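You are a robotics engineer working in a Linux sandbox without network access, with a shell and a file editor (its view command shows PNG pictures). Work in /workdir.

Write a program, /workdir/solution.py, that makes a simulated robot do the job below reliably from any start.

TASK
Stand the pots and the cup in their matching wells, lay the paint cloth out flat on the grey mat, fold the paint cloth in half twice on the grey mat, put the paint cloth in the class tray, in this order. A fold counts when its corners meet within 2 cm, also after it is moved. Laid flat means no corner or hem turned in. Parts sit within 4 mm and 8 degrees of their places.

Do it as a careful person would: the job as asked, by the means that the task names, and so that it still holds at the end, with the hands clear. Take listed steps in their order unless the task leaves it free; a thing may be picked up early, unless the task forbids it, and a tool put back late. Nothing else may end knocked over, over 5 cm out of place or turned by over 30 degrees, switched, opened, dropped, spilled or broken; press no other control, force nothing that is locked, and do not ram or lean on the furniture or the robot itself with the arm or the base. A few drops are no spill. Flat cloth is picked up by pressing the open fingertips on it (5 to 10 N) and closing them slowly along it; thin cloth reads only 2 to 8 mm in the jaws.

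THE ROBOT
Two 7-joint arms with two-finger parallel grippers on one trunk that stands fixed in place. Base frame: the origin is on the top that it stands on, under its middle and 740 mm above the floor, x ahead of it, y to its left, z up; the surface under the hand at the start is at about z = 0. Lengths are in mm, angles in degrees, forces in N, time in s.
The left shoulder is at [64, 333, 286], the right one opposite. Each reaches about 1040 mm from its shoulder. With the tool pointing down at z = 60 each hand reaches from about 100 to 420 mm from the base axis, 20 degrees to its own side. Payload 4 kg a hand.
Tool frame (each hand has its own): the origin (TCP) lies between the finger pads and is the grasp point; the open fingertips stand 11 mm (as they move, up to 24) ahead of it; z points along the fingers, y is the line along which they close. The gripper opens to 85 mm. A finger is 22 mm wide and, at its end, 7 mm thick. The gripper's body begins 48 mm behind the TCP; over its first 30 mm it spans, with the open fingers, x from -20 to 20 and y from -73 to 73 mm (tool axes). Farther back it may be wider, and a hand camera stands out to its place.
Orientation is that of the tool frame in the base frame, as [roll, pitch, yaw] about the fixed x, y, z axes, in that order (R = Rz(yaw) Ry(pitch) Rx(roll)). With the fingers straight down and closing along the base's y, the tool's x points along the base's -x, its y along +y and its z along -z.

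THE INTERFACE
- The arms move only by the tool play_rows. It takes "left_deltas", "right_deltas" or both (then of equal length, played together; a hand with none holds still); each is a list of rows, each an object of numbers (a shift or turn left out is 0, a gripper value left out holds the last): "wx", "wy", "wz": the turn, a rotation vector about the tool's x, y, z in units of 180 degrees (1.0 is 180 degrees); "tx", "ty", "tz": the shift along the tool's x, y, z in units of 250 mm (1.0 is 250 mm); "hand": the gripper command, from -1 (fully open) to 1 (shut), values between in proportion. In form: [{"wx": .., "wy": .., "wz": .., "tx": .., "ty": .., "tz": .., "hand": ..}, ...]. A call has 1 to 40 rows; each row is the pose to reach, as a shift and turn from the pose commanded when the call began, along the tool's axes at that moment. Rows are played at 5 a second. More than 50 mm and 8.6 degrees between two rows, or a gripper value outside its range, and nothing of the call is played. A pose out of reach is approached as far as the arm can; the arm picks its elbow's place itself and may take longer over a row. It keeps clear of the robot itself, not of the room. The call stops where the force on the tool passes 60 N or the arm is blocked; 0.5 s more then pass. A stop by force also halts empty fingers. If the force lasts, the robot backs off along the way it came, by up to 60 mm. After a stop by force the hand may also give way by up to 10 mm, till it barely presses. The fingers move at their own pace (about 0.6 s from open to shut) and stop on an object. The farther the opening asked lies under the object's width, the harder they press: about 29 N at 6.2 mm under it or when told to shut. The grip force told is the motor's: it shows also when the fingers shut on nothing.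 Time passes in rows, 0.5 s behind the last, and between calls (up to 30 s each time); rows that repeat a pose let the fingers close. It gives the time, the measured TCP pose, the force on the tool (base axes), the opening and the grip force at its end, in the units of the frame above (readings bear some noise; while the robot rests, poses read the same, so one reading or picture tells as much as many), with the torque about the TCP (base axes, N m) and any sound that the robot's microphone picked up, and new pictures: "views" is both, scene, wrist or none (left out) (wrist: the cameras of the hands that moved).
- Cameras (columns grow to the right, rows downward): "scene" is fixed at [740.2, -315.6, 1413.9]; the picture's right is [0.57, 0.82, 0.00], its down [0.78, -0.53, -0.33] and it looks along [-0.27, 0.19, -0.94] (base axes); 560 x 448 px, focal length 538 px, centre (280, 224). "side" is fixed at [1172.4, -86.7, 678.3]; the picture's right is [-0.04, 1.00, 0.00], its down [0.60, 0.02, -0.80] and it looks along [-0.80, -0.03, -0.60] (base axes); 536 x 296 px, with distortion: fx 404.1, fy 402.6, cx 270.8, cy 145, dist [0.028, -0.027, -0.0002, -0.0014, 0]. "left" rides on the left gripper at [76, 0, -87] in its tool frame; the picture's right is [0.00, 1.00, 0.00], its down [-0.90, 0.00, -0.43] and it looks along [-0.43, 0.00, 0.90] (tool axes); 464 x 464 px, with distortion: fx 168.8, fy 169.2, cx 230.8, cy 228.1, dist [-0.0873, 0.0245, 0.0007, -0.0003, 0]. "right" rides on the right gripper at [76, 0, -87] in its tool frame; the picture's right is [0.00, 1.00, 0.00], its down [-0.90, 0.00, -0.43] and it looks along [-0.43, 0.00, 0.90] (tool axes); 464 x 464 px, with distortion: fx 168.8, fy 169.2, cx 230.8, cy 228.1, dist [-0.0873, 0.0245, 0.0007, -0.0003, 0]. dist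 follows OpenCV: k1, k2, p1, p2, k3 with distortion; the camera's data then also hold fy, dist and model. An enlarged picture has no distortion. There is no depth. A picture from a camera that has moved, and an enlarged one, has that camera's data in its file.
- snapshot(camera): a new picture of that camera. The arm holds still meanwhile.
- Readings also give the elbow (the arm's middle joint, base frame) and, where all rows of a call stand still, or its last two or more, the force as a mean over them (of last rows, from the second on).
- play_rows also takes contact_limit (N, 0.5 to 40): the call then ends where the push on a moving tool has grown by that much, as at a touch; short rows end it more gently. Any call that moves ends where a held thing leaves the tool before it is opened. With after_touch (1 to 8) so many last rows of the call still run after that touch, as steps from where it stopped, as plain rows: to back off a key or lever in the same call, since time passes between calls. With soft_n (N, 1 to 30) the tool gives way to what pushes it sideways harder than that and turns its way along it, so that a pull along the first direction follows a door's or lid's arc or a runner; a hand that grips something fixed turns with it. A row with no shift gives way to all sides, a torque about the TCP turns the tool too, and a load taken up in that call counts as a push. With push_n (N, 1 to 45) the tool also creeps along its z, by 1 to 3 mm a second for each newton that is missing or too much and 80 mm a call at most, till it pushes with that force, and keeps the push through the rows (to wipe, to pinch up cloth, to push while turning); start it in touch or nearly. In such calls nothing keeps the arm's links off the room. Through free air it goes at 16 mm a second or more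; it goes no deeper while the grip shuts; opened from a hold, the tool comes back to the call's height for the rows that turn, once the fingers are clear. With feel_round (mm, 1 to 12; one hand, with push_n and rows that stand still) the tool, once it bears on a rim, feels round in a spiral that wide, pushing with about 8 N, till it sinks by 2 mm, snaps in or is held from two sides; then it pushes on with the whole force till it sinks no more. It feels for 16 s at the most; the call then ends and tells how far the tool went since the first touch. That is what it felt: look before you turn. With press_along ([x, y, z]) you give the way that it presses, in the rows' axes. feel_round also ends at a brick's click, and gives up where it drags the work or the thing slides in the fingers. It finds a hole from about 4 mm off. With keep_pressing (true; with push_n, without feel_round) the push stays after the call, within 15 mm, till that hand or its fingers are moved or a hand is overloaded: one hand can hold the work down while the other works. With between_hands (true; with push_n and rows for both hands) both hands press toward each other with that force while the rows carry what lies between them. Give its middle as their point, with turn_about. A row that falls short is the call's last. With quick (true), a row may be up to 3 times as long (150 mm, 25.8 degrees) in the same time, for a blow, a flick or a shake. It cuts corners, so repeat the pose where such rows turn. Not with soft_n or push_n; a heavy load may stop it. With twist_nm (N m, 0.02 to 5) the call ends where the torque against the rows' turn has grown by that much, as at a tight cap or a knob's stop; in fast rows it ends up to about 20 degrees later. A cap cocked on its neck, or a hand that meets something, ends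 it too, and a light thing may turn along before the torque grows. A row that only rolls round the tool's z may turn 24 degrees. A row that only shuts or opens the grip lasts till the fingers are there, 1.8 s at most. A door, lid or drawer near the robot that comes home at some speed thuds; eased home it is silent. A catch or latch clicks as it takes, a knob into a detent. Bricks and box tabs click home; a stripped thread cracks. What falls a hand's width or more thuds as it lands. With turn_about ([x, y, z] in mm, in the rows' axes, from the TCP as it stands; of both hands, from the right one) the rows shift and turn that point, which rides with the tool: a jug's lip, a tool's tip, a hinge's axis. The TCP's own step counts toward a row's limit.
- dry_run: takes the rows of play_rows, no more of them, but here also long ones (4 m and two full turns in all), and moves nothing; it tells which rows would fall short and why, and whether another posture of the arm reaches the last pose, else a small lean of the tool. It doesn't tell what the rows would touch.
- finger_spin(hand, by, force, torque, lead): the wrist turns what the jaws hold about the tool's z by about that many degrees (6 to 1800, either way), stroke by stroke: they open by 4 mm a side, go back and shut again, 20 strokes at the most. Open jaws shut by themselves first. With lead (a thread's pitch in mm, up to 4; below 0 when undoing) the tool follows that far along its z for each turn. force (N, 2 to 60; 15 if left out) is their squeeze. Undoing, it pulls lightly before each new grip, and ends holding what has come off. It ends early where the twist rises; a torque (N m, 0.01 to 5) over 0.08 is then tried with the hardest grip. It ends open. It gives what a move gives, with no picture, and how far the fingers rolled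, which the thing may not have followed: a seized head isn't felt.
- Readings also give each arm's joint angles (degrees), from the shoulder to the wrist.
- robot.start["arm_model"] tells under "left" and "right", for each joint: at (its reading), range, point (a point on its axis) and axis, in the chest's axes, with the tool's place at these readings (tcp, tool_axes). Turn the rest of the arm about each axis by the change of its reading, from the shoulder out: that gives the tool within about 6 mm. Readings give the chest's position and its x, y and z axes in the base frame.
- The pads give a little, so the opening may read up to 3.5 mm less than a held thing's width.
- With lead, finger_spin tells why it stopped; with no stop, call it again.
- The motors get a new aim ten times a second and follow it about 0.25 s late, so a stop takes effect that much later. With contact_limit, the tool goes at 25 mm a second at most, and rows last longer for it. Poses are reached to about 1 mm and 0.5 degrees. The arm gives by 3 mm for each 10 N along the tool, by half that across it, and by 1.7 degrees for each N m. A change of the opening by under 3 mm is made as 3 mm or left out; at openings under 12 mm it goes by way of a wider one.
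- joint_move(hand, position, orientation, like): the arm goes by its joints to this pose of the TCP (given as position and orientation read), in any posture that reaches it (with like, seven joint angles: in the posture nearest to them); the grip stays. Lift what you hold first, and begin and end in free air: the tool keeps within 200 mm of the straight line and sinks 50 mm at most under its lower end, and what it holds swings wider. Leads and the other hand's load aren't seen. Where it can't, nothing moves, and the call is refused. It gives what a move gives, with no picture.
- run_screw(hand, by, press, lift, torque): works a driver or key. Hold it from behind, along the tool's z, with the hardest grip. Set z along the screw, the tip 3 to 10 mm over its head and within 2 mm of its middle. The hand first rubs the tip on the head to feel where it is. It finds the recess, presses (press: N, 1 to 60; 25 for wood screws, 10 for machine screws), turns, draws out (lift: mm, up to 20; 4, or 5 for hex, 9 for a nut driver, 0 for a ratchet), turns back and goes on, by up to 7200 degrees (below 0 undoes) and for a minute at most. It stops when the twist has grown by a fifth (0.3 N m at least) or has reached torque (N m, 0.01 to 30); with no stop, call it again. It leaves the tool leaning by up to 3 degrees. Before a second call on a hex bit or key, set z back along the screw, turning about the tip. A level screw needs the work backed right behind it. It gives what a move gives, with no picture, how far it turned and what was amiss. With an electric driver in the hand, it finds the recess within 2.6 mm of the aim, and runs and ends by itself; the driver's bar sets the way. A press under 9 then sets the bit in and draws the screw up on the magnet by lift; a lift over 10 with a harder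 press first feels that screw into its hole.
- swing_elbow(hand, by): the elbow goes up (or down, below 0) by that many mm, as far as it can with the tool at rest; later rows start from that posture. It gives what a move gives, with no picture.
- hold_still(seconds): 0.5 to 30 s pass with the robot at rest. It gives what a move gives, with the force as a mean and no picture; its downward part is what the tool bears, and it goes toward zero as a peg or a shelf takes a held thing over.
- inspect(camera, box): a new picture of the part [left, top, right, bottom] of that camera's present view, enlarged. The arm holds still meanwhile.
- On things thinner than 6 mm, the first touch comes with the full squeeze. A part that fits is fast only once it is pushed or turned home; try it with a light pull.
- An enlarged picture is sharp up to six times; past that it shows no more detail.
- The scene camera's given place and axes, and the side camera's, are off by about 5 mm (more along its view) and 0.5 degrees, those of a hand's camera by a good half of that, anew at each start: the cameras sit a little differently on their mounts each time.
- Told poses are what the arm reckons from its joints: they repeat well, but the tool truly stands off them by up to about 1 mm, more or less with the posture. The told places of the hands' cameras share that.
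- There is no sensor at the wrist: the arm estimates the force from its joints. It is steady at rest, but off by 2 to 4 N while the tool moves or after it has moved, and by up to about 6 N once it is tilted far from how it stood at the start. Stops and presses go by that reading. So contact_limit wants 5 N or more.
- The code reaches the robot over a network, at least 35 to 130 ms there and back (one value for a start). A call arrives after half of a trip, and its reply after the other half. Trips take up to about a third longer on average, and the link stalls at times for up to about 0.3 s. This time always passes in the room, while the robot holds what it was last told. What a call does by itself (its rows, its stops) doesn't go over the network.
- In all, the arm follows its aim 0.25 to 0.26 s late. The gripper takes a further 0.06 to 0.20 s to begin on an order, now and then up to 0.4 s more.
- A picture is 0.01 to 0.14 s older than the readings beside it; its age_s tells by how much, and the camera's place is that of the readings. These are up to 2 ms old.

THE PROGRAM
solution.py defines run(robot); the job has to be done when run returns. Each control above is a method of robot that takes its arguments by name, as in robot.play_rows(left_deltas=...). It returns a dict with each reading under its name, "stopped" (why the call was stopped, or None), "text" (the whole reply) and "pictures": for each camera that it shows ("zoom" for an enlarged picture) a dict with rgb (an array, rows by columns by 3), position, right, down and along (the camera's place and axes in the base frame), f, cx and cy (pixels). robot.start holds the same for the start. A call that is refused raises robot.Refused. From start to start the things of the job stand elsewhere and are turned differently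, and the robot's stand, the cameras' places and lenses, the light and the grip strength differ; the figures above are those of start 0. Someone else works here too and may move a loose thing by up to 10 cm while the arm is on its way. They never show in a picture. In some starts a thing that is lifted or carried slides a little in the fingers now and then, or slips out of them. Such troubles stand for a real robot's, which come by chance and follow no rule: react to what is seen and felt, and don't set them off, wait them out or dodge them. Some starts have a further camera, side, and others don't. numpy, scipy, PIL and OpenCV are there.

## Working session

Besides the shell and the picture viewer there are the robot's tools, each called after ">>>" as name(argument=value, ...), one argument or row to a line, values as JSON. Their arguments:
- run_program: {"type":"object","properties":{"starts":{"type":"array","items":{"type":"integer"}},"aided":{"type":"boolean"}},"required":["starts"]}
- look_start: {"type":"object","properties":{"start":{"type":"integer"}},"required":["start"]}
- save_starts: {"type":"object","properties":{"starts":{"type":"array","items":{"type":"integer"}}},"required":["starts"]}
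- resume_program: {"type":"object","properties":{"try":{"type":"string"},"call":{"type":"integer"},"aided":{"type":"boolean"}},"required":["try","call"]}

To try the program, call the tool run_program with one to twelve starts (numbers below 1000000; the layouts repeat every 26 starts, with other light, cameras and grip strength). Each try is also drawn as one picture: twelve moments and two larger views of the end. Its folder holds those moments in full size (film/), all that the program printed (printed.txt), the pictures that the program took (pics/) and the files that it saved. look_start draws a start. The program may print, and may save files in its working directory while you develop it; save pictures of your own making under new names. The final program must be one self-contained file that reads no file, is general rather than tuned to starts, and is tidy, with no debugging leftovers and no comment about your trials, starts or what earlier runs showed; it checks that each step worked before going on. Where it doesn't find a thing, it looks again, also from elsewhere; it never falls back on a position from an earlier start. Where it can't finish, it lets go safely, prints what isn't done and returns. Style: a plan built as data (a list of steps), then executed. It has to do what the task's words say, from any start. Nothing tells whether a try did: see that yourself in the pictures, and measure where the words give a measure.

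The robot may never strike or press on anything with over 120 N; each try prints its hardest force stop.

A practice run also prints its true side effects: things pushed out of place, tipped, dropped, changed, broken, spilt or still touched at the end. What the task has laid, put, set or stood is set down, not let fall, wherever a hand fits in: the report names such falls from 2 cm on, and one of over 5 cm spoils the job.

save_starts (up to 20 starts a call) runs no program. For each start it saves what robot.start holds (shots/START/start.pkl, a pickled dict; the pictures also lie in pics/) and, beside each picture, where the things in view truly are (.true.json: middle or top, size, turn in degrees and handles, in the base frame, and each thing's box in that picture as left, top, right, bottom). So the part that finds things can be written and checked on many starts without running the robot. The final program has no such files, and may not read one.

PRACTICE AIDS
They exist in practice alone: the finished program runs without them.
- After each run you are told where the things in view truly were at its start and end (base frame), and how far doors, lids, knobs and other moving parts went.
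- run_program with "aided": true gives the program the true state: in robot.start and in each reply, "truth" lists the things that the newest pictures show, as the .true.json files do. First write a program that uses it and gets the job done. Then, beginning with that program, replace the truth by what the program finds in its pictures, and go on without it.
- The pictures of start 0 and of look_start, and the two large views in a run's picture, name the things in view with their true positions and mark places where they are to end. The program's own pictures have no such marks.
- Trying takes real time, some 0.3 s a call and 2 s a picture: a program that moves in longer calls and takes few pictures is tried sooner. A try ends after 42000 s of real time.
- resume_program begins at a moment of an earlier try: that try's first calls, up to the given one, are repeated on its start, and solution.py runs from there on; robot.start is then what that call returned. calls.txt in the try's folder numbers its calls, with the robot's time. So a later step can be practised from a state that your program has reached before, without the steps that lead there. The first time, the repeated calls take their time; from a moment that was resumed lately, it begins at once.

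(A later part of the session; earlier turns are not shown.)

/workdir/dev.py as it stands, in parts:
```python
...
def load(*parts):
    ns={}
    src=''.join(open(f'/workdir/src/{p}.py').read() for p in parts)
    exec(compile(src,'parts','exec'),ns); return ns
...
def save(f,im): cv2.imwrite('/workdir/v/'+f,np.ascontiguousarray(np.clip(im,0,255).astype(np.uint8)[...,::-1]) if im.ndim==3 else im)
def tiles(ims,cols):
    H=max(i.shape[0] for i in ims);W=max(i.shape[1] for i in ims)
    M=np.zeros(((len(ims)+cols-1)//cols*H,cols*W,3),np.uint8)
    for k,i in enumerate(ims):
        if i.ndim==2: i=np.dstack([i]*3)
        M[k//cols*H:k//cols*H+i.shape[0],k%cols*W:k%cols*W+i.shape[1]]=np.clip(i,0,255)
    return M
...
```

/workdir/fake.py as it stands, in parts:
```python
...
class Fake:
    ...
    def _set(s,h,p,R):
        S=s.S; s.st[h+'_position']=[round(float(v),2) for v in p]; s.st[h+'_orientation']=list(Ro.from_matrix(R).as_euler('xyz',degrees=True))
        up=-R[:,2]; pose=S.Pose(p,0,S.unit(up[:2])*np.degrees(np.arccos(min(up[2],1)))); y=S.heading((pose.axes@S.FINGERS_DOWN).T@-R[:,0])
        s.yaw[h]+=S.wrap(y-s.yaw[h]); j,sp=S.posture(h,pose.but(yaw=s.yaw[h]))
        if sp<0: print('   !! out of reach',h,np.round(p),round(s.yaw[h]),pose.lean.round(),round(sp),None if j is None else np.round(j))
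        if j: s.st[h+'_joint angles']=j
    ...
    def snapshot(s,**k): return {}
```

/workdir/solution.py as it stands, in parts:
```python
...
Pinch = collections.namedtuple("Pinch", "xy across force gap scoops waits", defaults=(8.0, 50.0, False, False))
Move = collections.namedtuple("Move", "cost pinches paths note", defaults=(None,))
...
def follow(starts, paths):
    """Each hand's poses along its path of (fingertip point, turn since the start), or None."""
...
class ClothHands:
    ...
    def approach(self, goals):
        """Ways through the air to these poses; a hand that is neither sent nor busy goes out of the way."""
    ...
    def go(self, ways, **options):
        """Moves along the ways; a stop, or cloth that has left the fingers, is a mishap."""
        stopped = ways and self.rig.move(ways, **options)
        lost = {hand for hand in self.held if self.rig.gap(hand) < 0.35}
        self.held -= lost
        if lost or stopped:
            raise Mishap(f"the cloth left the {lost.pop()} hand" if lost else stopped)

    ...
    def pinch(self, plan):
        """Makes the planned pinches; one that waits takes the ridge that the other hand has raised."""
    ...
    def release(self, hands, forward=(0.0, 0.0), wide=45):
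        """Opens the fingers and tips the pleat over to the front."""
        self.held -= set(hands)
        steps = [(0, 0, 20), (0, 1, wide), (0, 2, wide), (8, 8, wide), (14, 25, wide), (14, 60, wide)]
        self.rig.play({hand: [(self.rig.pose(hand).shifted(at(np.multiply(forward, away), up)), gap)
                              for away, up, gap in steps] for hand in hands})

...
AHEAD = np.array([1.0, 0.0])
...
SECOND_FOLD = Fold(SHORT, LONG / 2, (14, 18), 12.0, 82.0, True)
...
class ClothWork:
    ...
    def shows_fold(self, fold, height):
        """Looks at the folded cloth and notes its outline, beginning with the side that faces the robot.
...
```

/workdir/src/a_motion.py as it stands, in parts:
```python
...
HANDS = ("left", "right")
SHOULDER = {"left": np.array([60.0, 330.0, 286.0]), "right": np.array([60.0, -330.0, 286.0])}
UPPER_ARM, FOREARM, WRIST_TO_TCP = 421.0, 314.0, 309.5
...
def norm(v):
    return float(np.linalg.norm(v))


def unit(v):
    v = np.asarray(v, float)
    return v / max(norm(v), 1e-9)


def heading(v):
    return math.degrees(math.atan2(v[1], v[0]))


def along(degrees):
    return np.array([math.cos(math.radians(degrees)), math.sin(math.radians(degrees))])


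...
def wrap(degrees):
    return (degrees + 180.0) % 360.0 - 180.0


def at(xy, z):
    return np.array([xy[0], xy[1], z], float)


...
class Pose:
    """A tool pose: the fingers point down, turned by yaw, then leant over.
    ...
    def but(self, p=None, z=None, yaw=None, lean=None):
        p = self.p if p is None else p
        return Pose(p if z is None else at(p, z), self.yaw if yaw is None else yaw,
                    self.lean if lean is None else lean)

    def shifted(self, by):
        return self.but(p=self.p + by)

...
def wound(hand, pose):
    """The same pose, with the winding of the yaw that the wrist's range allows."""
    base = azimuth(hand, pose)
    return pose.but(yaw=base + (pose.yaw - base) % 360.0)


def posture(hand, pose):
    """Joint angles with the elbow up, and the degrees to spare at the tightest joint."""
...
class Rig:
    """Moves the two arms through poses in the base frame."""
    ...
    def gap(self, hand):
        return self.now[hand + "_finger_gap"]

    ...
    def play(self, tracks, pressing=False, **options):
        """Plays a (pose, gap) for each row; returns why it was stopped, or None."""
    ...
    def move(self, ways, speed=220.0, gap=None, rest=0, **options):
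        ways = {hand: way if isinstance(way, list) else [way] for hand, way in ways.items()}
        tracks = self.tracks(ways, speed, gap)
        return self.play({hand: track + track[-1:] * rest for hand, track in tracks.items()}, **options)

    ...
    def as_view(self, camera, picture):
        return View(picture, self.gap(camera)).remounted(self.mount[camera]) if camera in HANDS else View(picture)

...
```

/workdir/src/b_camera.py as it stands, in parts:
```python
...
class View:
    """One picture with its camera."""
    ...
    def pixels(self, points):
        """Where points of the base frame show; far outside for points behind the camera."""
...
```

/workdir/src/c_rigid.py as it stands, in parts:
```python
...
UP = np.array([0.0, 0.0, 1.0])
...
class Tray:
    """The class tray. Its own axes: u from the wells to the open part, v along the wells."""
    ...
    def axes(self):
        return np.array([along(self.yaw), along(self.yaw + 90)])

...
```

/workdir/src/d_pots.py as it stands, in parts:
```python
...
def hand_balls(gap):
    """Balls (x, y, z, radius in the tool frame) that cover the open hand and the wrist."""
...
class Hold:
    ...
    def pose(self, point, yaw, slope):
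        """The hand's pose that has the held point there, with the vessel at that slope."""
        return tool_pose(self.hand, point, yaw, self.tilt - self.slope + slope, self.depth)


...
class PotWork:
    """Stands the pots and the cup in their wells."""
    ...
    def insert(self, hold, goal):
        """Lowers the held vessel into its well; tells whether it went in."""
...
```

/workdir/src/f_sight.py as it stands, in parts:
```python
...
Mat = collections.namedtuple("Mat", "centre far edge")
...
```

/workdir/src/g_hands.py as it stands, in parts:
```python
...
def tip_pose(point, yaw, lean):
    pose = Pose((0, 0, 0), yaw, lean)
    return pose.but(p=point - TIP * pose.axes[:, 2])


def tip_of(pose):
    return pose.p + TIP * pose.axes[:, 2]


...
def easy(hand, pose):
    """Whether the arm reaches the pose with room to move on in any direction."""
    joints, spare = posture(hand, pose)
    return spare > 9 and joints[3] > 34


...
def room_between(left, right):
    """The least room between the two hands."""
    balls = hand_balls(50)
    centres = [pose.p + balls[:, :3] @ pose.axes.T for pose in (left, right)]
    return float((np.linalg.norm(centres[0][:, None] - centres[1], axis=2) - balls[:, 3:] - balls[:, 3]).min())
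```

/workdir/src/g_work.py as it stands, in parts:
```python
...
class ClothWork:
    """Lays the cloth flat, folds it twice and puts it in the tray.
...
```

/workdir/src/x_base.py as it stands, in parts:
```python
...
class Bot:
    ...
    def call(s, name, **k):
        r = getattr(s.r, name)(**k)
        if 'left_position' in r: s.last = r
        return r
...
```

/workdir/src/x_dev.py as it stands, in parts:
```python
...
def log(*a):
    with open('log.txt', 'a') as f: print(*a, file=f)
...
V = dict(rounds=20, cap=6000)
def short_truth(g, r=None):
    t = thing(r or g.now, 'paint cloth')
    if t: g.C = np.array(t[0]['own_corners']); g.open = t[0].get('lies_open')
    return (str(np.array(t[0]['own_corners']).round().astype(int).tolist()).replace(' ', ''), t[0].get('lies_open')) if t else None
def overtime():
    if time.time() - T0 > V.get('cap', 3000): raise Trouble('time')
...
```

```bash
cd /workdir && cat > src/x_exp.py <<'E'
import os, re
SETUP = {13: ([495.66, -313.28], [-0.88, 2.07, 3.25, -0.07, 0.74, 0.47], (411., 166.))}
def setup(robot, cap=2400):
    g = Rig(robot); S = int(re.search(r'start(\d+)', os.getcwd())[1]); V.update(cap=cap)
    tray, mount, mat = SETUP[S]
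    g.mount['right'] = np.array(mount)
    P = PotWork.__new__(PotWork); P.rig = g; P.tray = Tray(tray, 0, []); W = ClothWork(g, P)
    W.mat = Mat(np.array(mat), mat[0] + 250, mat[0] + 290); W.hands.tray = P.tray
    return g, W, W.hands
def pics(g, tag, target, r=110, cams=('scene', 'side')):
    g.np = getattr(g, 'np', 0) + 1
    for cam in cams:
        if cam in HANDS: v = g.as_view(cam, g.call('snapshot', camera=cam)['pictures'][cam])
        else:
            g.fixed = getattr(g, 'fixed', {})
            if cam not in g.fixed:
                try: g.fixed[cam] = View(g.robot.snapshot(camera=cam)['pictures'][cam])
                except Exception: g.fixed[cam] = None
            v = g.fixed[cam]
            if v is None: continue
        px = v.pixels([target + r * np.array(d) for d in np.vstack([np.eye(3), -np.eye(3)])])
        c = v.pixels([target])[0]; h = min(max((px.max(0) - px.min(0)).max() / 2, 30), 140)
        box = np.clip([c - h, c + h], 0, v.rgb.shape[1::-1]).round().astype(int).ravel().tolist()
        try: z = g.call('inspect', camera=cam, box=box)
        except g.robot.Refused as e: log('inspect refused', e); continue
        cv2.imwrite('x%02d_%s_%s.png' % (g.np, tag, cam), np.asarray(z['pictures']['zoom']['rgb'])[..., ::-1])
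        t = short_truth(g, z)
    log('PIC', g.np, tag, g.now['t'], t, {h: (tip_of(g.pose(h)).round().astype(int).tolist(), round(g.pose(h).yaw), g.gap(h)) for h in HANDS})
    overtime()
def corners(g):
    short_truth(g, g.call('snapshot', camera='scene')); return g.C.copy()
def spread_of(C): return round(max(norm(p - q) for p in C for q in C))
def arm_balls(hand, pose, gap=50):
    j = posture(hand, pose)[0]; wrist = pose.p - WRIST_TO_TCP * pose.axes[:, 2]
    out = unit(at(wrist - SHOULDER[hand], 0)); s = math.radians(j[1])
    elbow = SHOULDER[hand] + UPPER_ARM * (math.sin(s) * out + math.cos(s) * UP)
    b = hand_balls(gap); B = [np.hstack([pose.p + b[:, :3] @ pose.axes.T, b[:, 3:]])]
    for a, c in ((SHOULDER[hand], elbow), (elbow, wrist)): B.append(np.hstack([np.linspace(a, c, 10), np.full((10, 1), 52)]))
    return np.vstack(B)
def arms_room(l, r):
    a, b = arm_balls('left', l), arm_balls('right', r)
    return round(float((np.linalg.norm(a[:, None, :3] - b[None, :, :3], axis=2) - a[:, 3:] - b[:, 3]).min()))
E
cat > t16.py <<'E'
import dev, numpy as np
ns = dev.load('a_motion','b_camera','c_rigid','d_pots','f_sight','g_hands','g_work','x_dev','x_exp'); globals().update(ns)
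A0 = np.array([380., -4]); K = A0 + (181, -14)
for w in (136, 200):
    O = np.array([A0[0] - 14, K[1] + w]); d = unit(O - K); n = np.array([d[1], -d[0]]); h = (K - A0) @ n
    for th in (45, 70, 90):
        tip = at(A0 + h * (1 - math.cos(math.radians(th))) * n, h * math.sin(math.radians(th)) + 3)
        for la in ((-25, -5), (-20, -20), (0,0)):
            a = tip_pose(tip, 270 + heading(n) * th / 90, la)
            for lb in (0, 15):
                b = wound('left', tip_pose(at(K + 38 * d, 8), heading(-d) + 180, -lb * d))
                print(w, th, la, lb, tip.round(), round(a.yaw), round(b.yaw), round(posture('right', a)[1]), round(posture('left', b)[1]), easy('right', a), easy('left', b), arms_room(b, a), round(room_between(b, a)))
E
python3 t16.py
```

```text
136 45 (-25, -5) 0 [395.  18.  68.] 298 145 21 50 True True 71 71
136 45 (-25, -5) 15 [395.  18.  68.] 298 145 21 39 True True 76 96
136 45 (-20, -20) 0 [395.  18.  68.] 298 145 2 50 False True 60 60
136 45 (-20, -20) 15 [395.  18.  68.] 298 145 2 39 False True 94 94
136 45 (0, 0) 0 [395.  18.  68.] 298 145 46 50 True True -40 25
136 45 (0, 0) 15 [395.  18.  68.] 298 145 46 39 True True -41 75
136 70 (-25, -5) 0 [415.  46.  90.] 313 145 26 50 True True 58 67
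136 70 (-25, -5) 15 [415.  46.  90.] 313 145 26 39 True True 37 105
136 70 (-20, -20) 0 [415.  46.  90.] 313 145 2 50 False True 54 54
136 70 (-20, -20) 15 [415.  46.  90.] 313 145 2 39 False True 84 97
136 70 (0, 0) 0 [415.  46.  90.] 313 145 53 50 True True -78 14
136 70 (0, 0) 15 [415.  46.  90.] 313 145 53 39 True True -76 86
136 90 (-25, -5) 0 [433.  72.  95.] 325 145 29 50 True True 31 76
136 90 (-25, -5) 15 [433.  72.  95.] 325 145 29 39 True True 6 107
136 90 (-20, -20) 0 [433.  72.  95.] 325 145 6 50 False True 54 57
136 90 (-20, -20) 15 [433.  72.  95.] 325 145 6 39 False True 52 104
136 90 (0, 0) 0 [433.  72.  95.] 325 145 57 50 True True -100 12
136 90 (0, 0) 15 [433.  72.  95.] 325 145 57 39 True True -95 85
200 45 (-25, -5) 0 [405.  20.  88.] 292 134 23 50 True True 59 59
200 45 (-25, -5) 15 [405.  20.  88.] 292 134 23 39 True True 58 83
200 45 (-20, -20) 0 [405.  20.  88.] 292 134 1 50 False True 52 52
200 45 (-20, -20) 15 [405.  20.  88.] 292 134 1 39 False True 81 81
200 45 (0, 0) 0 [405.  20.  88.] 292 134 50 50 True True -48 21
200 45 (0, 0) 15 [405.  20.  88.] 292 134 50 39 True True -60 64
200 70 (-25, -5) 0 [436.  51. 116.] 304 134 29 50 True True 32 45
200 70 (-25, -5) 15 [436.  51. 116.] 304 134 29 39 True True 11 83
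200 70 (-20, -20) 0 [436.  51. 116.] 304 134 8 50 False True 28 28
200 70 (-20, -20) 15 [436.  51. 116.] 304 134 8 39 False True 52 75
200 70 (0, 0) 0 [436.  51. 116.] 304 134 58 50 True True -85 -3
200 70 (0, 0) 15 [436.  51. 116.] 304 134 58 39 True True -86 71
200 90 (-25, -5) 0 [466.  80. 123.] 314 134 33 50 True True -8 51
200 90 (-25, -5) 15 [466.  80. 123.] 314 134 33 39 True True -27 88
200 90 (-20, -20) 0 [466.  80. 123.] 314 134 13 50 True True 22 27
200 90 (-20, -20) 15 [466.  80. 123.] 314 134 13 39 True True 12 80
200 90 (0, 0) 0 [466.  80. 123.] 314 134 52 50 True True -78 -11
200 90 (0, 0) 15 [466.  80. 123.] 314 134 52 39 True True -66 72
```

```bash
cd /workdir && cat > src/e18.py <<'E'
def flap(A0, K, far):
    d = unit(far - K); n = np.array([d[1], -d[0]])
    if (K - A0[:2]) @ n < 0: n = -n
    h = (K - A0[:2]) @ n
    return d, n, lambda th: at(A0[:2] + h * (1 - math.cos(math.radians(th))) * n, h * math.sin(math.radians(th)) + 3)
def take_faces(g, H, hand, pose, wide=66):
    g.move({hand: [pose.shifted(-40 * pose.axes[:, 2]), pose]}, speed=90, gap=wide, rest=1)
    pics(g, 'astride', tip_of(pose), 60, ('scene', 'side', hand))
    g.play({hand: [(pose, x) for x in (50, 36, 24, 13, 0, 0)]}); H.held.add(hand)
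    pics(g, 'closed', tip_of(pose), 60, ('scene', 'side', hand))
def run(robot):
    g, W, H = setup(robot); H.held = set(HANDS); P = lambda: {h: g.pose(h) for h in HANDS}
    try:
        H.go(follow(P(), {h: [(H.tip(h) + (-80, 0, 0), 0)] for h in HANDS}), speed=100)
        H.release(['left'], -AHEAD)
        C = corners(g); K = C[np.argsort(C[:, 1])[:2], :2].mean(axis=0); A0 = H.tip('right'); y0 = g.pose('right').yaw
        log('K', K, 'A0', A0, y0)
        d, n, apex = flap(A0, K, np.array([A0[0] - 14, K[1] + 136]))
        b = wound('left', tip_pose(at(K + 37 * d - 3 * n, 6), heading(-d) + 180, -10 * d))
        A = lambda th: tip_pose(apex(th), y0 + heading(n) * th / 90, np.array([-25, -8]) * min(th / 30, 1))
        g.move({'right': [A(15), A(30), A(45)]}, speed=90, rest=1)
        pics(g, 'f45', at(K + 60 * d, 30))
        here = g.pose('left'); g.move({'left': [here.but(z=140), b.shifted(-110 * b.axes[:, 2])]}, gap=66)
        for th in (60, 75, 90):
            g.move({'right': [A(th)]}, speed=90, rest=1); pics(g, 'f%d' % th, at(K + 50 * d, 25), 80, ('scene', 'side', 'left'))
        take_faces(g, H, 'left', b)
        a, b = g.pose('right'), g.pose('left'); ta, tb = tip_of(a), tip_of(b); span = norm(ta - tb); mid = (ta + tb) / 2; h0 = heading(tb - ta)
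        log('span', span, 'heading', h0)
        def pair(xy, z, hd, la, lb, ya):
            return {'right': tip_pose(at(xy - span / 2 * along(hd), z), ya, la), 'left': tip_pose(at(xy + span / 2 * along(hd), z), b.yaw + hd - h0, lb)}
        lane = 120
        st = [pair(mid[:2], 130, h0 + 15, (-25, -10), 8 * along(h0), a.yaw + 5), pair(mid[:2], 210, 15, (-18, -12), (6, 4), a.yaw + 15),
              pair(np.array([490, 80]), 290, 55, (-10, -14), (4, 10), 355), pair(np.array([500, lane]), 300, 90, (0, -14), (0, 14), 360)]
        log([arms_room(s['left'], s['right']) for s in st], [easy(h, s[h]) for s in st for h in HANDS])
        H.go({h: [s[h] for s in st] for h in HANDS}, speed=130, rest=2)
        pics(g, 'hang', at((500, lane), 160), 170)
        pts = [(W.mat.edge + 40, 290), (W.mat.edge + 40, 35), (400, 25), (355, 20)]
        ys = {h: H.tip(h)[1] for h in HANDS}
        ways = follow(P(), {h: [(np.array([x, ys[h], z]), 0) for x, z in pts] for h in HANDS})
        H.go({h: w[:1] for h, w in ways.items()}, speed=150); H.go({h: w[1:] for h, w in ways.items()}, speed=110, rest=1)
        pics(g, 'drawn', at((480, lane), 10), 170)
        C = corners(g); T = C[np.argsort(-C[:, 0])[:2], :2].mean(axis=0); flat = {h: H.tip(h) for h in HANDS}
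        xc = T[0] - 136; log('tail', T, 'xc', xc, flat)
        def arc(h, th):
            R = xc - flat[h][0] + 8
            return np.array([xc + R * math.cos(math.radians(th)), ys[h], 9 + 0.85 * R * math.sin(math.radians(th))])
        ways = follow(P(), {h: [(arc(h, th), 0) for th in (150, 120, 90, 60, 35, 15, 0)] for h in HANDS})
        H.go({h: w[:3] for h, w in ways.items()}, speed=110, rest=1); pics(g, 'page', at((xc + 40, lane), 50), 130, ('scene', 'side', 'left', 'right'))
        H.go({h: w[3:6] for h, w in ways.items()}, speed=90, rest=1); pics(g, 'low', at((xc + 90, lane), 20), 110)
        H.go({h: w[6:] for h, w in ways.items()}, speed=60, rest=1); pics(g, 'down', at((xc + 90, lane), 20), 110)
        H.release(['left'], AHEAD, 36); H.release(['right'], (0, -1), 36)
        W.place = np.array([xc + 68, lane]); W.shows_fold(SECOND_FOLD, 4); pics(g, 'folded', at(W.place, 5), 120); log('MISMATCH2', spread_of(g.C), W.quad.round())
        q = W.quad; O, Hh = q[:2][np.argsort(q[:2, 1])]; S = q[2:][np.argmin(q[2:, 1])]; e1, e2 = unit(Hh - O), unit(S - O)
        xy = O + 16 * e1 + 20 * e2
        plan = H.plan([Move(0, {'left': Pinch(xy, heading(e2), 10.0, 50.0, True)}, {'left': [(at(xy + 21 * e2, 30), 0)]})])
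        H.pinch(plan); pics(g, 'Opinch', at(O, 10), 70, ('scene', 'side', 'left'))
        A0 = H.tip('left'); y0 = g.pose('left').yaw
        d, n, apex = flap(A0, S, O + 170 * e1); turn = wrap(heading(n) - heading(e2))
        A = lambda th: tip_pose(apex(th), y0 + turn * th / 90, 25 * d * min(th / 30, 1))
        g.move({'left': [A(th) for th in (15, 30, 50, 70, 85)]}, speed=80, rest=1); pics(g, 'Oflap', at(S + 40 * d, 25), 90)
        b = wound('right', tip_pose(at(S + 45 * d - 3 * n, 14), heading(-d) + 180, -25 * d)); log('B', b.yaw, easy('right', b), room_between(b, g.pose('left')))
        H.go(H.approach({'right': b.shifted(-90 * b.axes[:, 2])}), gap=66); pics(g, 'Opre', tip_of(b), 70, ('right',))
        take_faces(g, H, 'right', b)
        H.release(['left'], -d, 50); H.go(H.approach({})); pics(g, 'alone', tip_of(b), 110)
        tb = H.tip('right'); b = g.pose('right')
        g.move({'right': [tip_pose(at(tb, 100), b.yaw, b.lean), tip_pose(at(tb, 215), b.yaw, -30 * d)]}, speed=110, rest=3); pics(g, 'hang4', at(tb, 120), 130)
        log('HANG', spread_of(g.C))
    except Exception as e:
        import traceback; log(traceback.format_exc())
E
cat > build.sh <<'E'
#!/bin/sh
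cd /workdir/src && cat a_motion.py b_camera.py c_rigid.py d_pots.py $(ls f_*.py g_*.py 2>/dev/null) x_dev.py $([ $1 = h_plan ] || echo x_exp.py) $1.py > ../solution.py && cd .. && python3 -c "import solution"
E
./build.sh e18; cat fake.py | head -70
```

```text
"""kinematic stand-in for the robot (no physics)"""
import numpy as np, dev, copy
from scipy.spatial.transform import Rotation as Ro
class Fake:
    class Refused(Exception): pass
    def __init__(s, i, S):
        s.S=S; s.start=dev.shot(i); s.st={k:v for k,v in s.start.items() if k not in('pictures','arm_model')}; s.st['stopped']=None; s.st['text']=''
        s.yaw={h:S.Rig(s).pose(h).yaw for h in S.HANDS}; s.worst=99
    def _set(s,h,p,R):
        S=s.S; s.st[h+'_position']=[round(float(v),2) for v in p]; s.st[h+'_orientation']=list(Ro.from_matrix(R).as_euler('xyz',degrees=True))
        up=-R[:,2]; pose=S.Pose(p,0,S.unit(up[:2])*np.degrees(np.arccos(min(up[2],1)))); y=S.heading((pose.axes@S.FINGERS_DOWN).T@-R[:,0])
        s.yaw[h]+=S.wrap(y-s.yaw[h]); j,sp=S.posture(h,pose.but(yaw=s.yaw[h]))
        if sp<0: print('   !! out of reach',h,np.round(p),round(s.yaw[h]),pose.lean.round(),round(sp),None if j is None else np.round(j))
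        if j: s.st[h+'_joint angles']=j
    def play_rows(s,**k):
        for h in s.S.HANDS:
            rows=k.get(h+'_deltas')
            if not rows: continue
            p=np.array(s.st[h+'_position']); R=Ro.from_euler('xyz',s.st[h+'_orientation'],degrees=True).as_matrix(); lp,lR=p,R
            for r in rows:
                q=p+R@np.array([r['tx'],r['ty'],r['tz']])*250; Q=R@Ro.from_rotvec(np.array([r['wx'],r['wy'],r['wz']])*np.pi).as_matrix()
                if np.linalg.norm(q-lp)>50.01 or np.degrees(Ro.from_matrix(lR.T@Q).magnitude())>8.61: print('   !! row too long',np.linalg.norm(q-lp),np.degrees(Ro.from_matrix(lR.T@Q).magnitude()))
                s._set(h,q,Q); lp,lR=q,Q
                if 'hand' in r: s.st[h+'_finger_gap']=max((1-r['hand'])*42.5,2.0)
            n=len(rows)
        s.st['t']=round(s.st['t']+n*0.2+0.6,1)
        return dict(s.st)
    def joint_move(s,hand,position,orientation,like):
        s.yaw[hand]=s.S.wound(hand,s.S.Pose(position,orientation[2]+180)).yaw
        s._set(hand,np.array(position),Ro.from_euler('xyz',orientation,degrees=True).as_matrix()); return dict(s.st)
    def dry_run(s,**k): return {'text':'ok'}
    def inspect(s,**k): return {}
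    def snapshot(s,**k): return {}
```

```bash
cd /workdir && cat > t17.py <<'E'
import sys, os, importlib, numpy as np
sys.path.insert(0,'/workdir'); import solution as S; from fake import Fake
os.makedirs('/tmp/x_start13',exist_ok=True); os.chdir('/tmp/x_start13')
S.log=lambda *a: print(*a) if not str(a[0]).startswith('     .') else None
f=Fake(13,S)
for h,p in (('right',(459.3,-3.6,28.5)),('left',(461.7,244.7,26.9))):
    f.yaw[h]=270; f._set(h,np.array(p),S.Pose(p,270).axes); f.st[h+'_finger_gap']=2.5
f.start=dict(f.st)
S.pics=lambda g,tag,*a,**k: print('PIC',tag,{h:(S.tip_of(g.pose(h)).round().tolist(),round(g.pose(h).yaw),g.pose(h).lean.round().tolist()) for h in S.HANDS},S.arms_room(g.pose('left'),g.pose('right')))
Cs=[np.array([[560,259,1],[564,256,2],[562,-21,8],[559,-16,1.]]),np.array([[600,225,1],[600,225,2],[600,225,8],[600,225,1.]])]
def corners(g): g.C=Cs.pop(0); return g.C
S.corners=corners
def shows(W,*a): W.quad=np.array([[464,30],[464,225],[600,225],[600,30.]])
S.ClothWork.shows_fold=shows
S.run(f)
E
python3 t17.py 2>&1 | cut -c1-230
```

```text
       ! 
       ! 
K [560.5 -18.5] A0 [379.3         -3.6          4.43213102] 270.0
       ! 
PIC f45 {'left': ([368.0, 245.0, 63.0], 270, [-0.0, 0.0]), 'right': ([395.0, 18.0, 68.0], 298, [-25.0, -8.0])} 122
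       ! 
       ! 
PIC f60 {'left': ([544.0, -11.0, 114.0], 145, [8.0, -6.0]), 'right': ([405.0, 34.0, 82.0], 307, [-25.0, -8.0])} 95
       ! 
PIC f75 {'left': ([544.0, -11.0, 114.0], 145, [8.0, -6.0]), 'right': ([418.0, 52.0, 91.0], 316, [-25.0, -8.0])} 72
       ! 
PIC f90 {'left': ([544.0, -11.0, 114.0], 145, [8.0, -6.0]), 'right': ([432.0, 71.0, 94.0], 325, [-25.0, -8.0])} 53
       ! 
PIC astride {'left': ([528.0, 0.0, 6.0], 145, [8.0, -6.0]), 'right': ([432.0, 71.0, 94.0], 325, [-25.0, -8.0])} 35
       ! 
PIC closed {'left': ([528.0, 0.0, 6.0], 145, [8.0, -6.0]), 'right': ([432.0, 71.0, 94.0], 325, [-25.0, -8.0])} 35
span 149.20265227800823 heading -36.29341619479049
[76, 114, 107, 102] [True, True, True, True, True, True, True, True]
       ! 
PIC hang {'left': ([500.0, 195.0, 300.0], 271, [0.0, 14.0]), 'right': ([500.0, 45.0, 300.0], 360, [-0.0, -14.0])} 102
       ! 
       ! 
PIC drawn {'left': ([355.0, 195.0, 20.0], 271, [0.0, 13.0]), 'right': ([355.0, 45.0, 20.0], 360, [-0.0, -13.0])} 100
tail [600. 225.] xc 464.0 {'left': array([355.        , 194.59473727,  20.00394636]), 'right': array([355.        ,  45.40526273,  20.00394636])}
       ! 
PIC page {'left': ([464.0, 195.0, 108.0], 271, [0.0, 13.0]), 'right': ([464.0, 45.0, 108.0], 360, [-0.0, -13.0])} 100
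       ! 
PIC low {'left': ([577.0, 195.0, 35.0], 271, [0.0, 13.0]), 'right': ([577.0, 45.0, 35.0], 360, [-0.0, -13.0])} 100
       ! 
PIC down {'left': ([581.0, 195.0, 9.0], 271, [0.0, 13.0]), 'right': ([581.0, 45.0, 9.0], 360, [-0.0, -13.0])} 100
       ! 
       ! 
PIC folded {'left': ([595.0, 195.0, 69.0], 271, [0.0, 13.0]), 'right': ([581.0, 31.0, 69.0], 360, [-0.0, -13.0])} 114
MISMATCH2 7 [[464.  30.]
 [464. 225.]
 [600. 225.]
 [600.  30.]]
  plan 2 11 0 None {'left': (270, [-6.0, -0.0])}
   dry: ok
       ! 
       ! 
   press left 0.0 8.0
       ! 
PINCH 50.0 {'left': (2.0, 0)}
PIC Opinch {'left': ([505.0, 46.0, -6.0], 270, [-6.0, 0.0]), 'right': ([460.0, -470.0, 306.0], 110, [0.0, -0.0])} 425
       ! 
PIC Oflap {'left': ([551.0, 83.0, 67.0], 307, [-16.0, 20.0]), 'right': ([460.0, -470.0, 306.0], 110, [0.0, -0.0])} 521
B 128.65980825409008 True 25.655944439607254
       ! 
PIC Opre {'left': ([551.0, 83.0, 67.0], 307, [-16.0, 20.0]), 'right': ([593.0, 34.0, 96.0], 129, [16.0, -20.0])} 52
       ! 
PIC astride {'left': ([551.0, 83.0, 67.0], 307, [-16.0, 20.0]), 'right': ([570.0, 63.0, 14.0], 129, [16.0, -20.0])} 26
       ! 
PIC closed {'left': ([551.0, 83.0, 67.0], 307, [-16.0, 20.0]), 'right': ([570.0, 63.0, 14.0], 129, [16.0, -20.0])} 26
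       ! 
       ! 
PIC alone {'left': ([400.0, 540.0, 306.0], 150, [-0.0, -0.0]), 'right': ([570.0, 63.0, 14.0], 129, [16.0, -20.0])} 496
       ! 
PIC hang4 {'left': ([400.0, 540.0, 306.0], 150, [-0.0, -0.0]), 'right': ([570.0, 63.0, 215.0], 129, [19.0, -23.0])} 443
HANG 7
```

>>> resume_program(
  try="028_start13",
  call=73,
  aided=true,
)

```text
start 13: the program ran to its end; ended at 233 s after 34 calls; force stops 0; side effects: paint cloth is still touched; picture: runs/035_start13/film.png
truly, at the start (base frame, mm): white class paint pot middle [305.0, -159.0, 22.0], turned -113.0 degrees; yellow class paint pot middle [204.0, -222.0, 22.0], turned -140.0 degrees; red class paint pot middle [371.0, -145.0, 22.0], turned -104.0 degrees; blue class paint pot middle [84.0, 64.0, 22.0], turned -81.0 degrees; black class paint pot middle [90.0, -58.0, 22.0], turned -130.0 degrees; green rinsing cup middle [543.0, -123.0, 30.0], turned 70.0 degrees; paint cloth middle [273.0, -345.0, 19.0], its own corners [[287.0, -344.0, 1.0], [193.0, -434.0, 4.0], [363.0, -382.0, 1.0], [282.0, -192.0, 1.0]], 28% lying open; grey mat top [410.0, 170.0, 0.0], turned -90.0 degrees; class tray top [522.0, -312.0, 6.0], turned -90.0 degrees; class tray middle [495.0, -312.0, 10.0], turned -90.0 degrees
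truly, at the end (base frame, mm): white class paint pot middle [305.0, -159.0, 22.0], turned -113.0 degrees; yellow class paint pot middle [204.0, -221.0, 22.0], turned -138.0 degrees; red class paint pot middle [371.0, -145.0, 22.0], turned -104.0 degrees; blue class paint pot middle [84.0, 64.0, 22.0], turned -81.0 degrees; green rinsing cup middle [543.0, -123.0, 30.0], turned 70.0 degrees; paint cloth middle [467.0, 125.0, 13.0], its own corners [[564.0, 250.0, 1.0], [569.0, 247.0, 2.0], [529.0, -26.0, 2.0], [524.0, -24.0, 1.0]], 42% lying open; grey mat top [410.0, 170.0, 0.0], turned -90.0 degrees; class tray top [522.0, -312.0, 6.0], turned -90.0 degrees; class tray middle [495.0, -312.0, 10.0], turned -90.0 degrees
```

```bash
cd /workdir; cut -c1-260 runs/035_start13/log.txt | tail -40; ls runs/035_start13
```

```text
     . t=203.7 R2119 l:[381.9,244.8,26.3] F[1,-2,5] g2.7 q[20,34,7,128,-12,18,-93] r:[379.2,-3.5,28.9] F[2,-1,2] g2.4 q[34,44,-17,104,21,36,26] 
     . t=206.3 R2165 l:[367.4,244.8,86.5] F[-1,-1,0] g44.8 q[24,24,11,128,-9,29,-96] 
K [559.5 -21. ] A0 [379.6         -3.5          4.63213102] 270.20000000000005
     . t=208.7 R2203 r:[384.8,14.8,87.4] F[-1,0,1] g2.4 q[68,32,15,122,53,10,10] 
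PIC 1 f45 208.7 ('[[564,250,1],[569,247,2],[541,-29,12],[539,-25,1]]', 0.47) {'left': ([368, 245, 62], 270, 44.8), 'right': ([395, 18, 66], 297, 2.4)}
     . t=213.8 R2271 l:[547.2,-15.1,138.9] F[-1,-3,0] g66.7 q[29,57,-16,48,13,86,-7] 
     . t=215.0 R2283 r:[394.8,29.8,101.4] F[-2,-1,0] g2.4 q[61,31,6,118,52,17,22] 
PIC 2 f60 215.0 ('[[564,250,1],[569,247,2],[536,-29,13],[533,-25,1]]', 0.46) {'left': ([544, -13, 115], 145, 66.7), 'right': ([405, 33, 80], 307, 2.4)}
     . t=216.6 R2303 r:[407.0,47.7,110.7] F[-1,-2,-1] g2.4 q[56,31,-1,113,51,22,33] 
PIC 3 f75 216.6 ('[[564,250,1],[569,247,2],[530,-27,13],[527,-23,1]]', 0.44) {'left': ([544, -13, 115], 145, 66.7), 'right': ([417, 51, 89], 316, 2.4)}
     . t=217.9 R2318 r:[420.5,65.8,113.3] F[-1,-2,2] g2.4 q[52,33,-6,109,50,26,44] 
PIC 4 f90 217.9 ('[[564,250,1],[569,247,2],[529,-27,14],[526,-23,1]]', 0.42) {'left': ([544, -13, 115], 145, 66.7), 'right': ([431, 69, 92], 325, 2.4)}
     . t=220.3 R2345 l:[531.0,-4.9,30.1] F[-1,-2,1] g66.7 q[28,61,-17,62,15,69,-9] 
PIC 5 astride 220.3 ('[[564,250,1],[569,247,2],[529,-27,14],[526,-23,1]]', 0.42) {'left': ([528, -3, 6], 145, 66.7), 'right': ([430, 69, 92], 325, 2.4)}
     . t=232.7 R2445 l:[531.2,-4.4,29.8] F[0,-1,1] g0.0 q[28,61,-17,61,15,70,-9] 
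PIC 6 closed 232.7 ('[[564,250,1],[569,247,2],[529,-26,2],[524,-24,1]]', 0.42) {'left': ([528, -2, 6], 145, 0.0), 'right': ([431, 69, 92], 325, 2.4)}
Traceback (most recent call last):
  File "solution.py", line 2131, in run
    take_faces(g, H, 'left', b)
    ~~~~~~~~~~^^^^^^^^^^^^^^^^^
  File "solution.py", line 2115, in take_faces
    pics(g, 'closed', tip_of(pose), 60, ('scene', 'side', hand))
    ~~~~^^^^^^^^^^^^^^^^^^^^^^^^^^^^^^^^^^^^^^^^^^^^^^^^^^^^^^^^
  File "solution.py", line 2092, in pics
    overtime()
    ~~~~~~~~^^
  File "solution.py", line 2046, in overtime
    if time.time() - T0 > V.get('cap', 3000): raise Trouble('time')
                                              ^^^^^^^^^^^^^^^^^^^^^
<run_path>.Trouble: time

calls.txt
film
film.png
log.txt
pics
printed.txt
solution.py
x01_f45_scene.png
x01_f45_side.png
x02_f60_left.png
x02_f60_scene.png
x02_f60_side.png
x03_f75_left.png
x03_f75_scene.png
x03_f75_side.png
x04_f90_left.png
x04_f90_scene.png
x04_f90_side.png
x05_astride_left.png
x05_astride_scene.png
x05_astride_side.png
x06_closed_left.png
x06_closed_scene.png
x06_closed_side.png
```

```bash
cd /workdir && sed -i 's/def setup(robot, cap=2400):/def setup(robot, cap=2400):\n    global T0; T0 = time.time()/' src/x_exp.py && cat > mt.py <<'E'
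"""mt.py RUN_startS cols size pattern... -> v/a.png"""
import sys,glob,cv2,numpy as np,dev
d=sys.argv[1]; cols=int(sys.argv[2]); sz=int(sys.argv[3]); ims=[]
for p in sys.argv[4:]:
    for f in sorted(glob.glob(f'runs/{d}/x{p}.png')):
        im=cv2.imread(f)[...,::-1]; s=sz/max(im.shape[:2]); im=cv2.resize(im,None,fx=s,fy=s,interpolation=cv2.INTER_AREA)
        cv2.putText(im,(f.split('/')[1].split('start')[1]+' ' if '*' in d else '')+f.split('/')[-1][1:-4],(2,11),0,0.4,(255,255,0),1); ims.append(im)
dev.save('a.png',dev.tiles(ims,cols))
E
python3 mt.py 035_start13 5 300 '0[13456]*side' '0[13456]*scene' '0[23456]*left'
```

```text
(no output)
```

View /workdir/v/a.png

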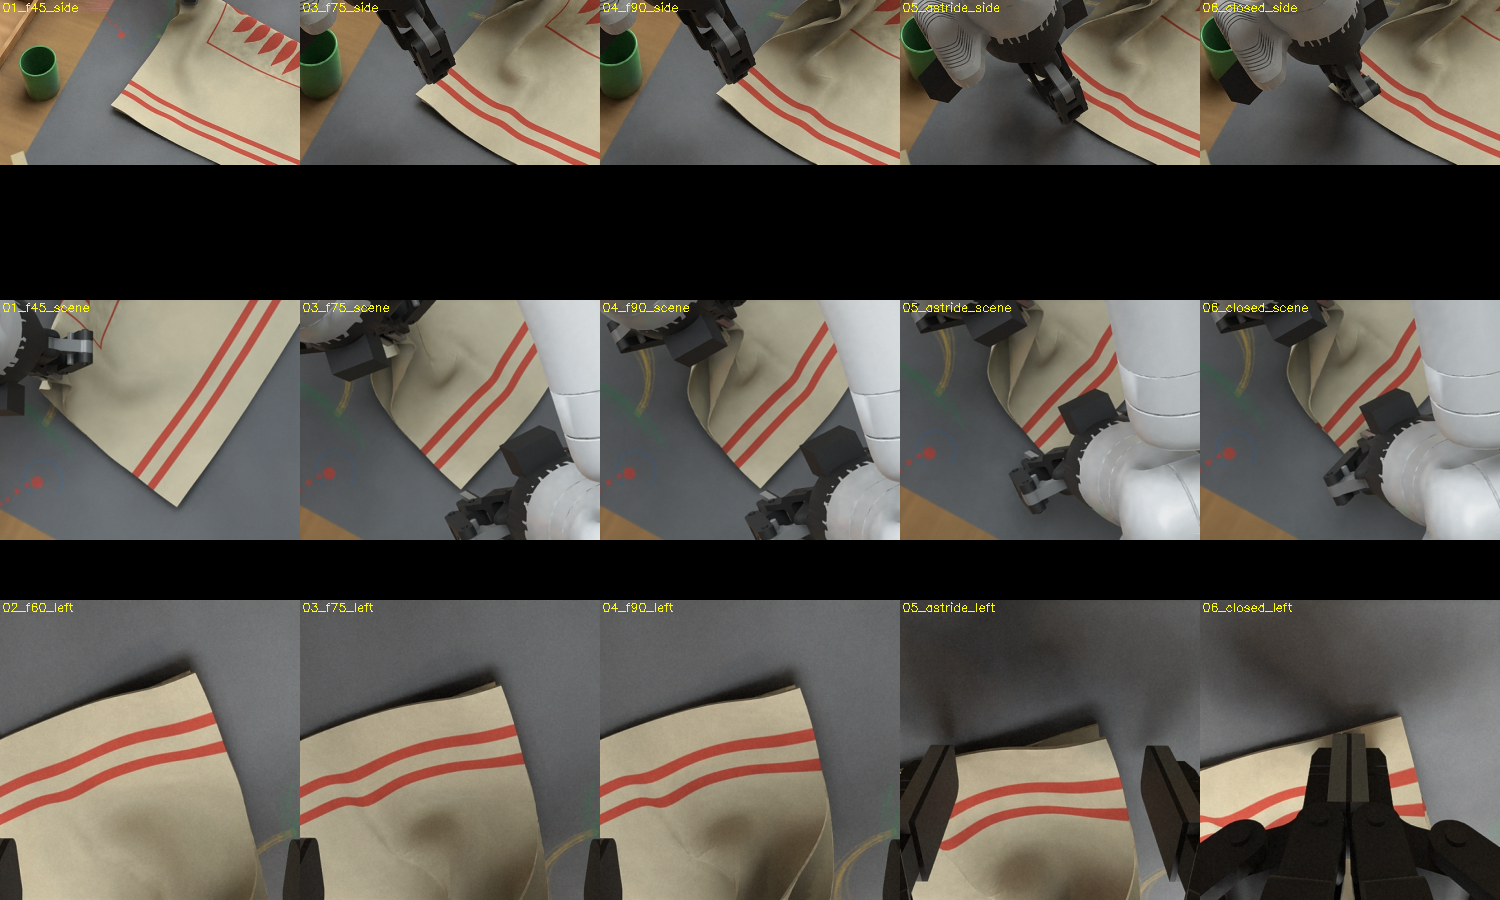

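```bash
cd /workdir && for r in 031 032 033; do echo == $r; grep -A4 "^PINCH" runs/${r}_start13/log.txt | grep -v "^--" | sed 's/ q\[[^]]*\]//g' | cut -c1-150 | head -12; done; grep -h TRIAL runs/029_start13/log.txt runs/030_start13/log.txt | cut -c1-190
```

```text
== 031
PINCH 48.0 {'left': (4.1, 10), 'right': (2.7, 6)}
     . t=229.0 R154 l:[463.2,120.0,53.0] F[1,-1,2] g3.5 r:[635.0,106.4,53.4] F[-2,2,0] g2.7 
     . t=234.7 R238 l:[738.3,208.2,172.9] F[0,0,1] g3.5 r:[737.3,28.8,171.9] F[0,2,-1] g2.7 
PEEK foldhang None ('[[704,90,1],[747,23,41],[741,36,30],[695,103,1]]', 0.14)
     . t=239.7 R301 l:[521.8,208.0,31.7] F[2,0,9] g4.3 r:[519.0,32.1,27.8] F[-1,-1,4] g2.7 
PINCH 50 {'left': (9.7, 8), 'right': (2.7, 7)}
PEEK scooped None ('[[729,147,12],[668,35,2],[664,34,1],[726,136,1]]', 0.29)
     . t=262.1 R440 l:[545.0,197.8,53.2] F[-1,0,1] g5.9 r:[550.0,32.5,54.0] F[0,2,0] g2.4 
     . t=267.8 R515 l:[626.5,-227.5,169.1] F[-1,0,1] g5.9 r:[631.8,-395.8,173.0] F[0,3,0] g2.4 
PEEK trayhang None ('[[718,-265,0],[655,-383,30],[637,-403,24],[715,-269,-1]]', 0.13)
== 032
PINCH 50.0 {'left': (4.1, 14)}
     . t=222.9 R67 l:[460.4,120.1,41.0] F[-1,0,1] g3.5 
SNAP ridge ('[[635,252,1],[638,249,2],[629,-23,7],[627,-19,2]]', 0.47)
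     . t=225.2 R100 r:[631.2,112.5,24.2] F[-2,0,9] g50.5 
   press right 8.8 5.1
PINCH 50.0 {'right': (2.7, 9)}
SNAP closed ('[[648,234,1],[651,228,2],[642,-6,6],[639,-2,1]]', 0.44)
     . t=235.7 R231 l:[460.7,121.4,52.7] F[1,0,2] g3.5 r:[631.3,106.4,53.6] F[-2,1,0] g2.7 
     . t=241.5 R289 l:[739.7,209.9,171.7] F[-1,1,1] g3.5 r:[736.8,33.0,171.4] F[-2,0,2] g2.7 
PEEK foldhang None ('[[711,159,-29],[750,23,42],[743,37,30],[658,106,1]]', 0.15)
== 033
PINCH 82.0 {'left': (2.7, 11)}
     . t=224.5 R128 l:[460.5,120.1,41.0] F[0,0,1] g2.7 
SNAP ridge ('[[625,250,1],[628,247,2],[614,-23,6],[613,-19,1]]', 0.44)
     . t=226.7 R155 r:[632.4,112.4,15.4] F[-2,0,8] g82.9 
   press right 8.0 4.4
PINCH 82.0 {'right': (4.9, 10)}
SNAP closed ('[[647,213,1],[649,206,2],[638,9,4],[636,12,2]]', 0.37)
     . t=233.4 R246 l:[461.1,120.5,54.1] F[0,0,2] g2.7 r:[630.8,107.0,53.9] F[2,0,-1] g4.9 
     . t=238.9 R320 l:[739.6,210.5,154.6] F[-1,-1,3] g2.7 r:[737.5,32.6,154.3] F[-3,3,-1] g4.9 
PEEK foldhang None ('[[769,36,34],[771,36,43],[740,32,33],[757,43,37]]', 0.09)
PINCH 50 {'left': (4.3, 9), 'right': (4.9, 6)}
PEEK scooped None ('[[647,27,1],[648,27,2],[631,29,1],[634,33,2]]', 0.21)
TRIAL 50 3.5 0 14 F 7.9 7.7 tipz 2.9 2.8 gap 3.5 before [274. 272.] drawn top,low [45. 38.]
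TRIAL 66 7 -45 14 F 9.5 11.2 tipz 3.4 2.5 gap 4.9 before [266. 269.] drawn top,low [64. 66.]
TRIAL 50 7 45 14 F 1.5 -0.9 tipz 27.6 27.4 gap 0.0 before [270. 268.] drawn top,low [0. 0.]
TRIAL 66 3.5 -20 14 F 10.2 8.1 tipz 3.2 3.0 gap 6.5 before [270. 268.] drawn top,low [75. 59.]
TRIAL 50 11 25 14 F 1.7 -0.8 tipz 26.0 26.6 gap 0.0 before [237. 252.] drawn top,low [0. 0.]
TRIAL 66 11 -60 14 F 16.7 14.3 tipz 2.6 2.6 gap 4.1 before [237. 252.] drawn top,low [32. 21.]
TRIAL 80 7 10 14 F 0.8 0.3 tipz 28.3 28.1 gap 0.0 before [244. 261.] drawn top,low [0. 0.]
TRIAL 62 12 0 14 lean [-12.   0.] press 8.0 F 5.8 11.8 13.7 tip off [3.1 2.  4.6] gap 6.5 before [274. 272.] drawn [88. 46.]
TRIAL 50 12 -50 14 lean [-12.   0.] press 6.1 F 8.1 12.1 11.4 tip off [ 4.4 -0.   4.3] gap 4.1 before [239. 273.] drawn [34. 38.]
TRIAL 74 12 45 14 lean [-18.   0.] press 6.1 F 8.1 11.3 9.6 tip off [1.5 1.6 5.6] gap 4.3 before [236. 253.] drawn [58. 35.]
TRIAL 62 18 -25 14 lean [-12.   0.] press 10.1 F 9.1 14.6 14.1 tip off [5.  1.3 4.6] gap 7.3 before [212. 235.] drawn [69. 45.]
TRIAL 50 18 25 14 lean [-18.   0.] press 13.0 F 5.5 16.1 15.1 tip off [5.2 3.7 5.7] gap 4.9 before [196. 238.] drawn [39. 45.]
TRIAL 62 7 -60 14 lean [-12.   0.] press 2.4 F 7.8 6.9 8.6 tip off [1.3 1.4 5.2] gap 8.4 before [205. 249.] drawn [32. 24.]
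TRIAL 74 7 10 14 lean [-12.   0.] press 2.0 F 8.2 7.6 4.1 tip off [0.8 0.6 4.9] gap 3.5 before [215. 243.] drawn [91. 60.]
TRIAL 62 12 55 14 lean [-24.   0.] press 6.3 F 7.9 10.5 7.7 tip off [3.5 0.7 6.2] gap 4.3 before [207. 261.] drawn [41. 34.]
TRIAL 50 12 -5 55 lean [-12.   0.] press 4.8 F 9.7 12.1 8.7 tip off [1.7 0.6 4.4] gap 4.1 before [201. 263.] drawn [38. 51.]
TRIAL 62 12 45 55 lean [-18.   0.] press 6.5 F 7.6 12.2 10.4 tip off [1.4 2.  6.6] gap 6.8 before [203. 257.] drawn [36. 33.]
TRIAL 74 12 -50 55 lean [-12.   0.] press 7.8 F 6.0 12.1 11.7 tip off [3.4 3.  4.2] gap 4.1 before [196. 256.] drawn [51. 53.]
TRIAL 62 18 20 55 lean [-12.   0.] press 11.4 F 7.5 16.1 15.1 tip off [3.3 5.2 4.8] gap 4.9 before [174. 232.] drawn [50. 57.]
TRIAL 62 7 -25 55 lean [-12.   0.] press 1.6 F 8.8 8.4 6.6 tip off [1.3 0.7 4.2] gap 4.1 before [181. 237.] drawn [52. 47.]
```

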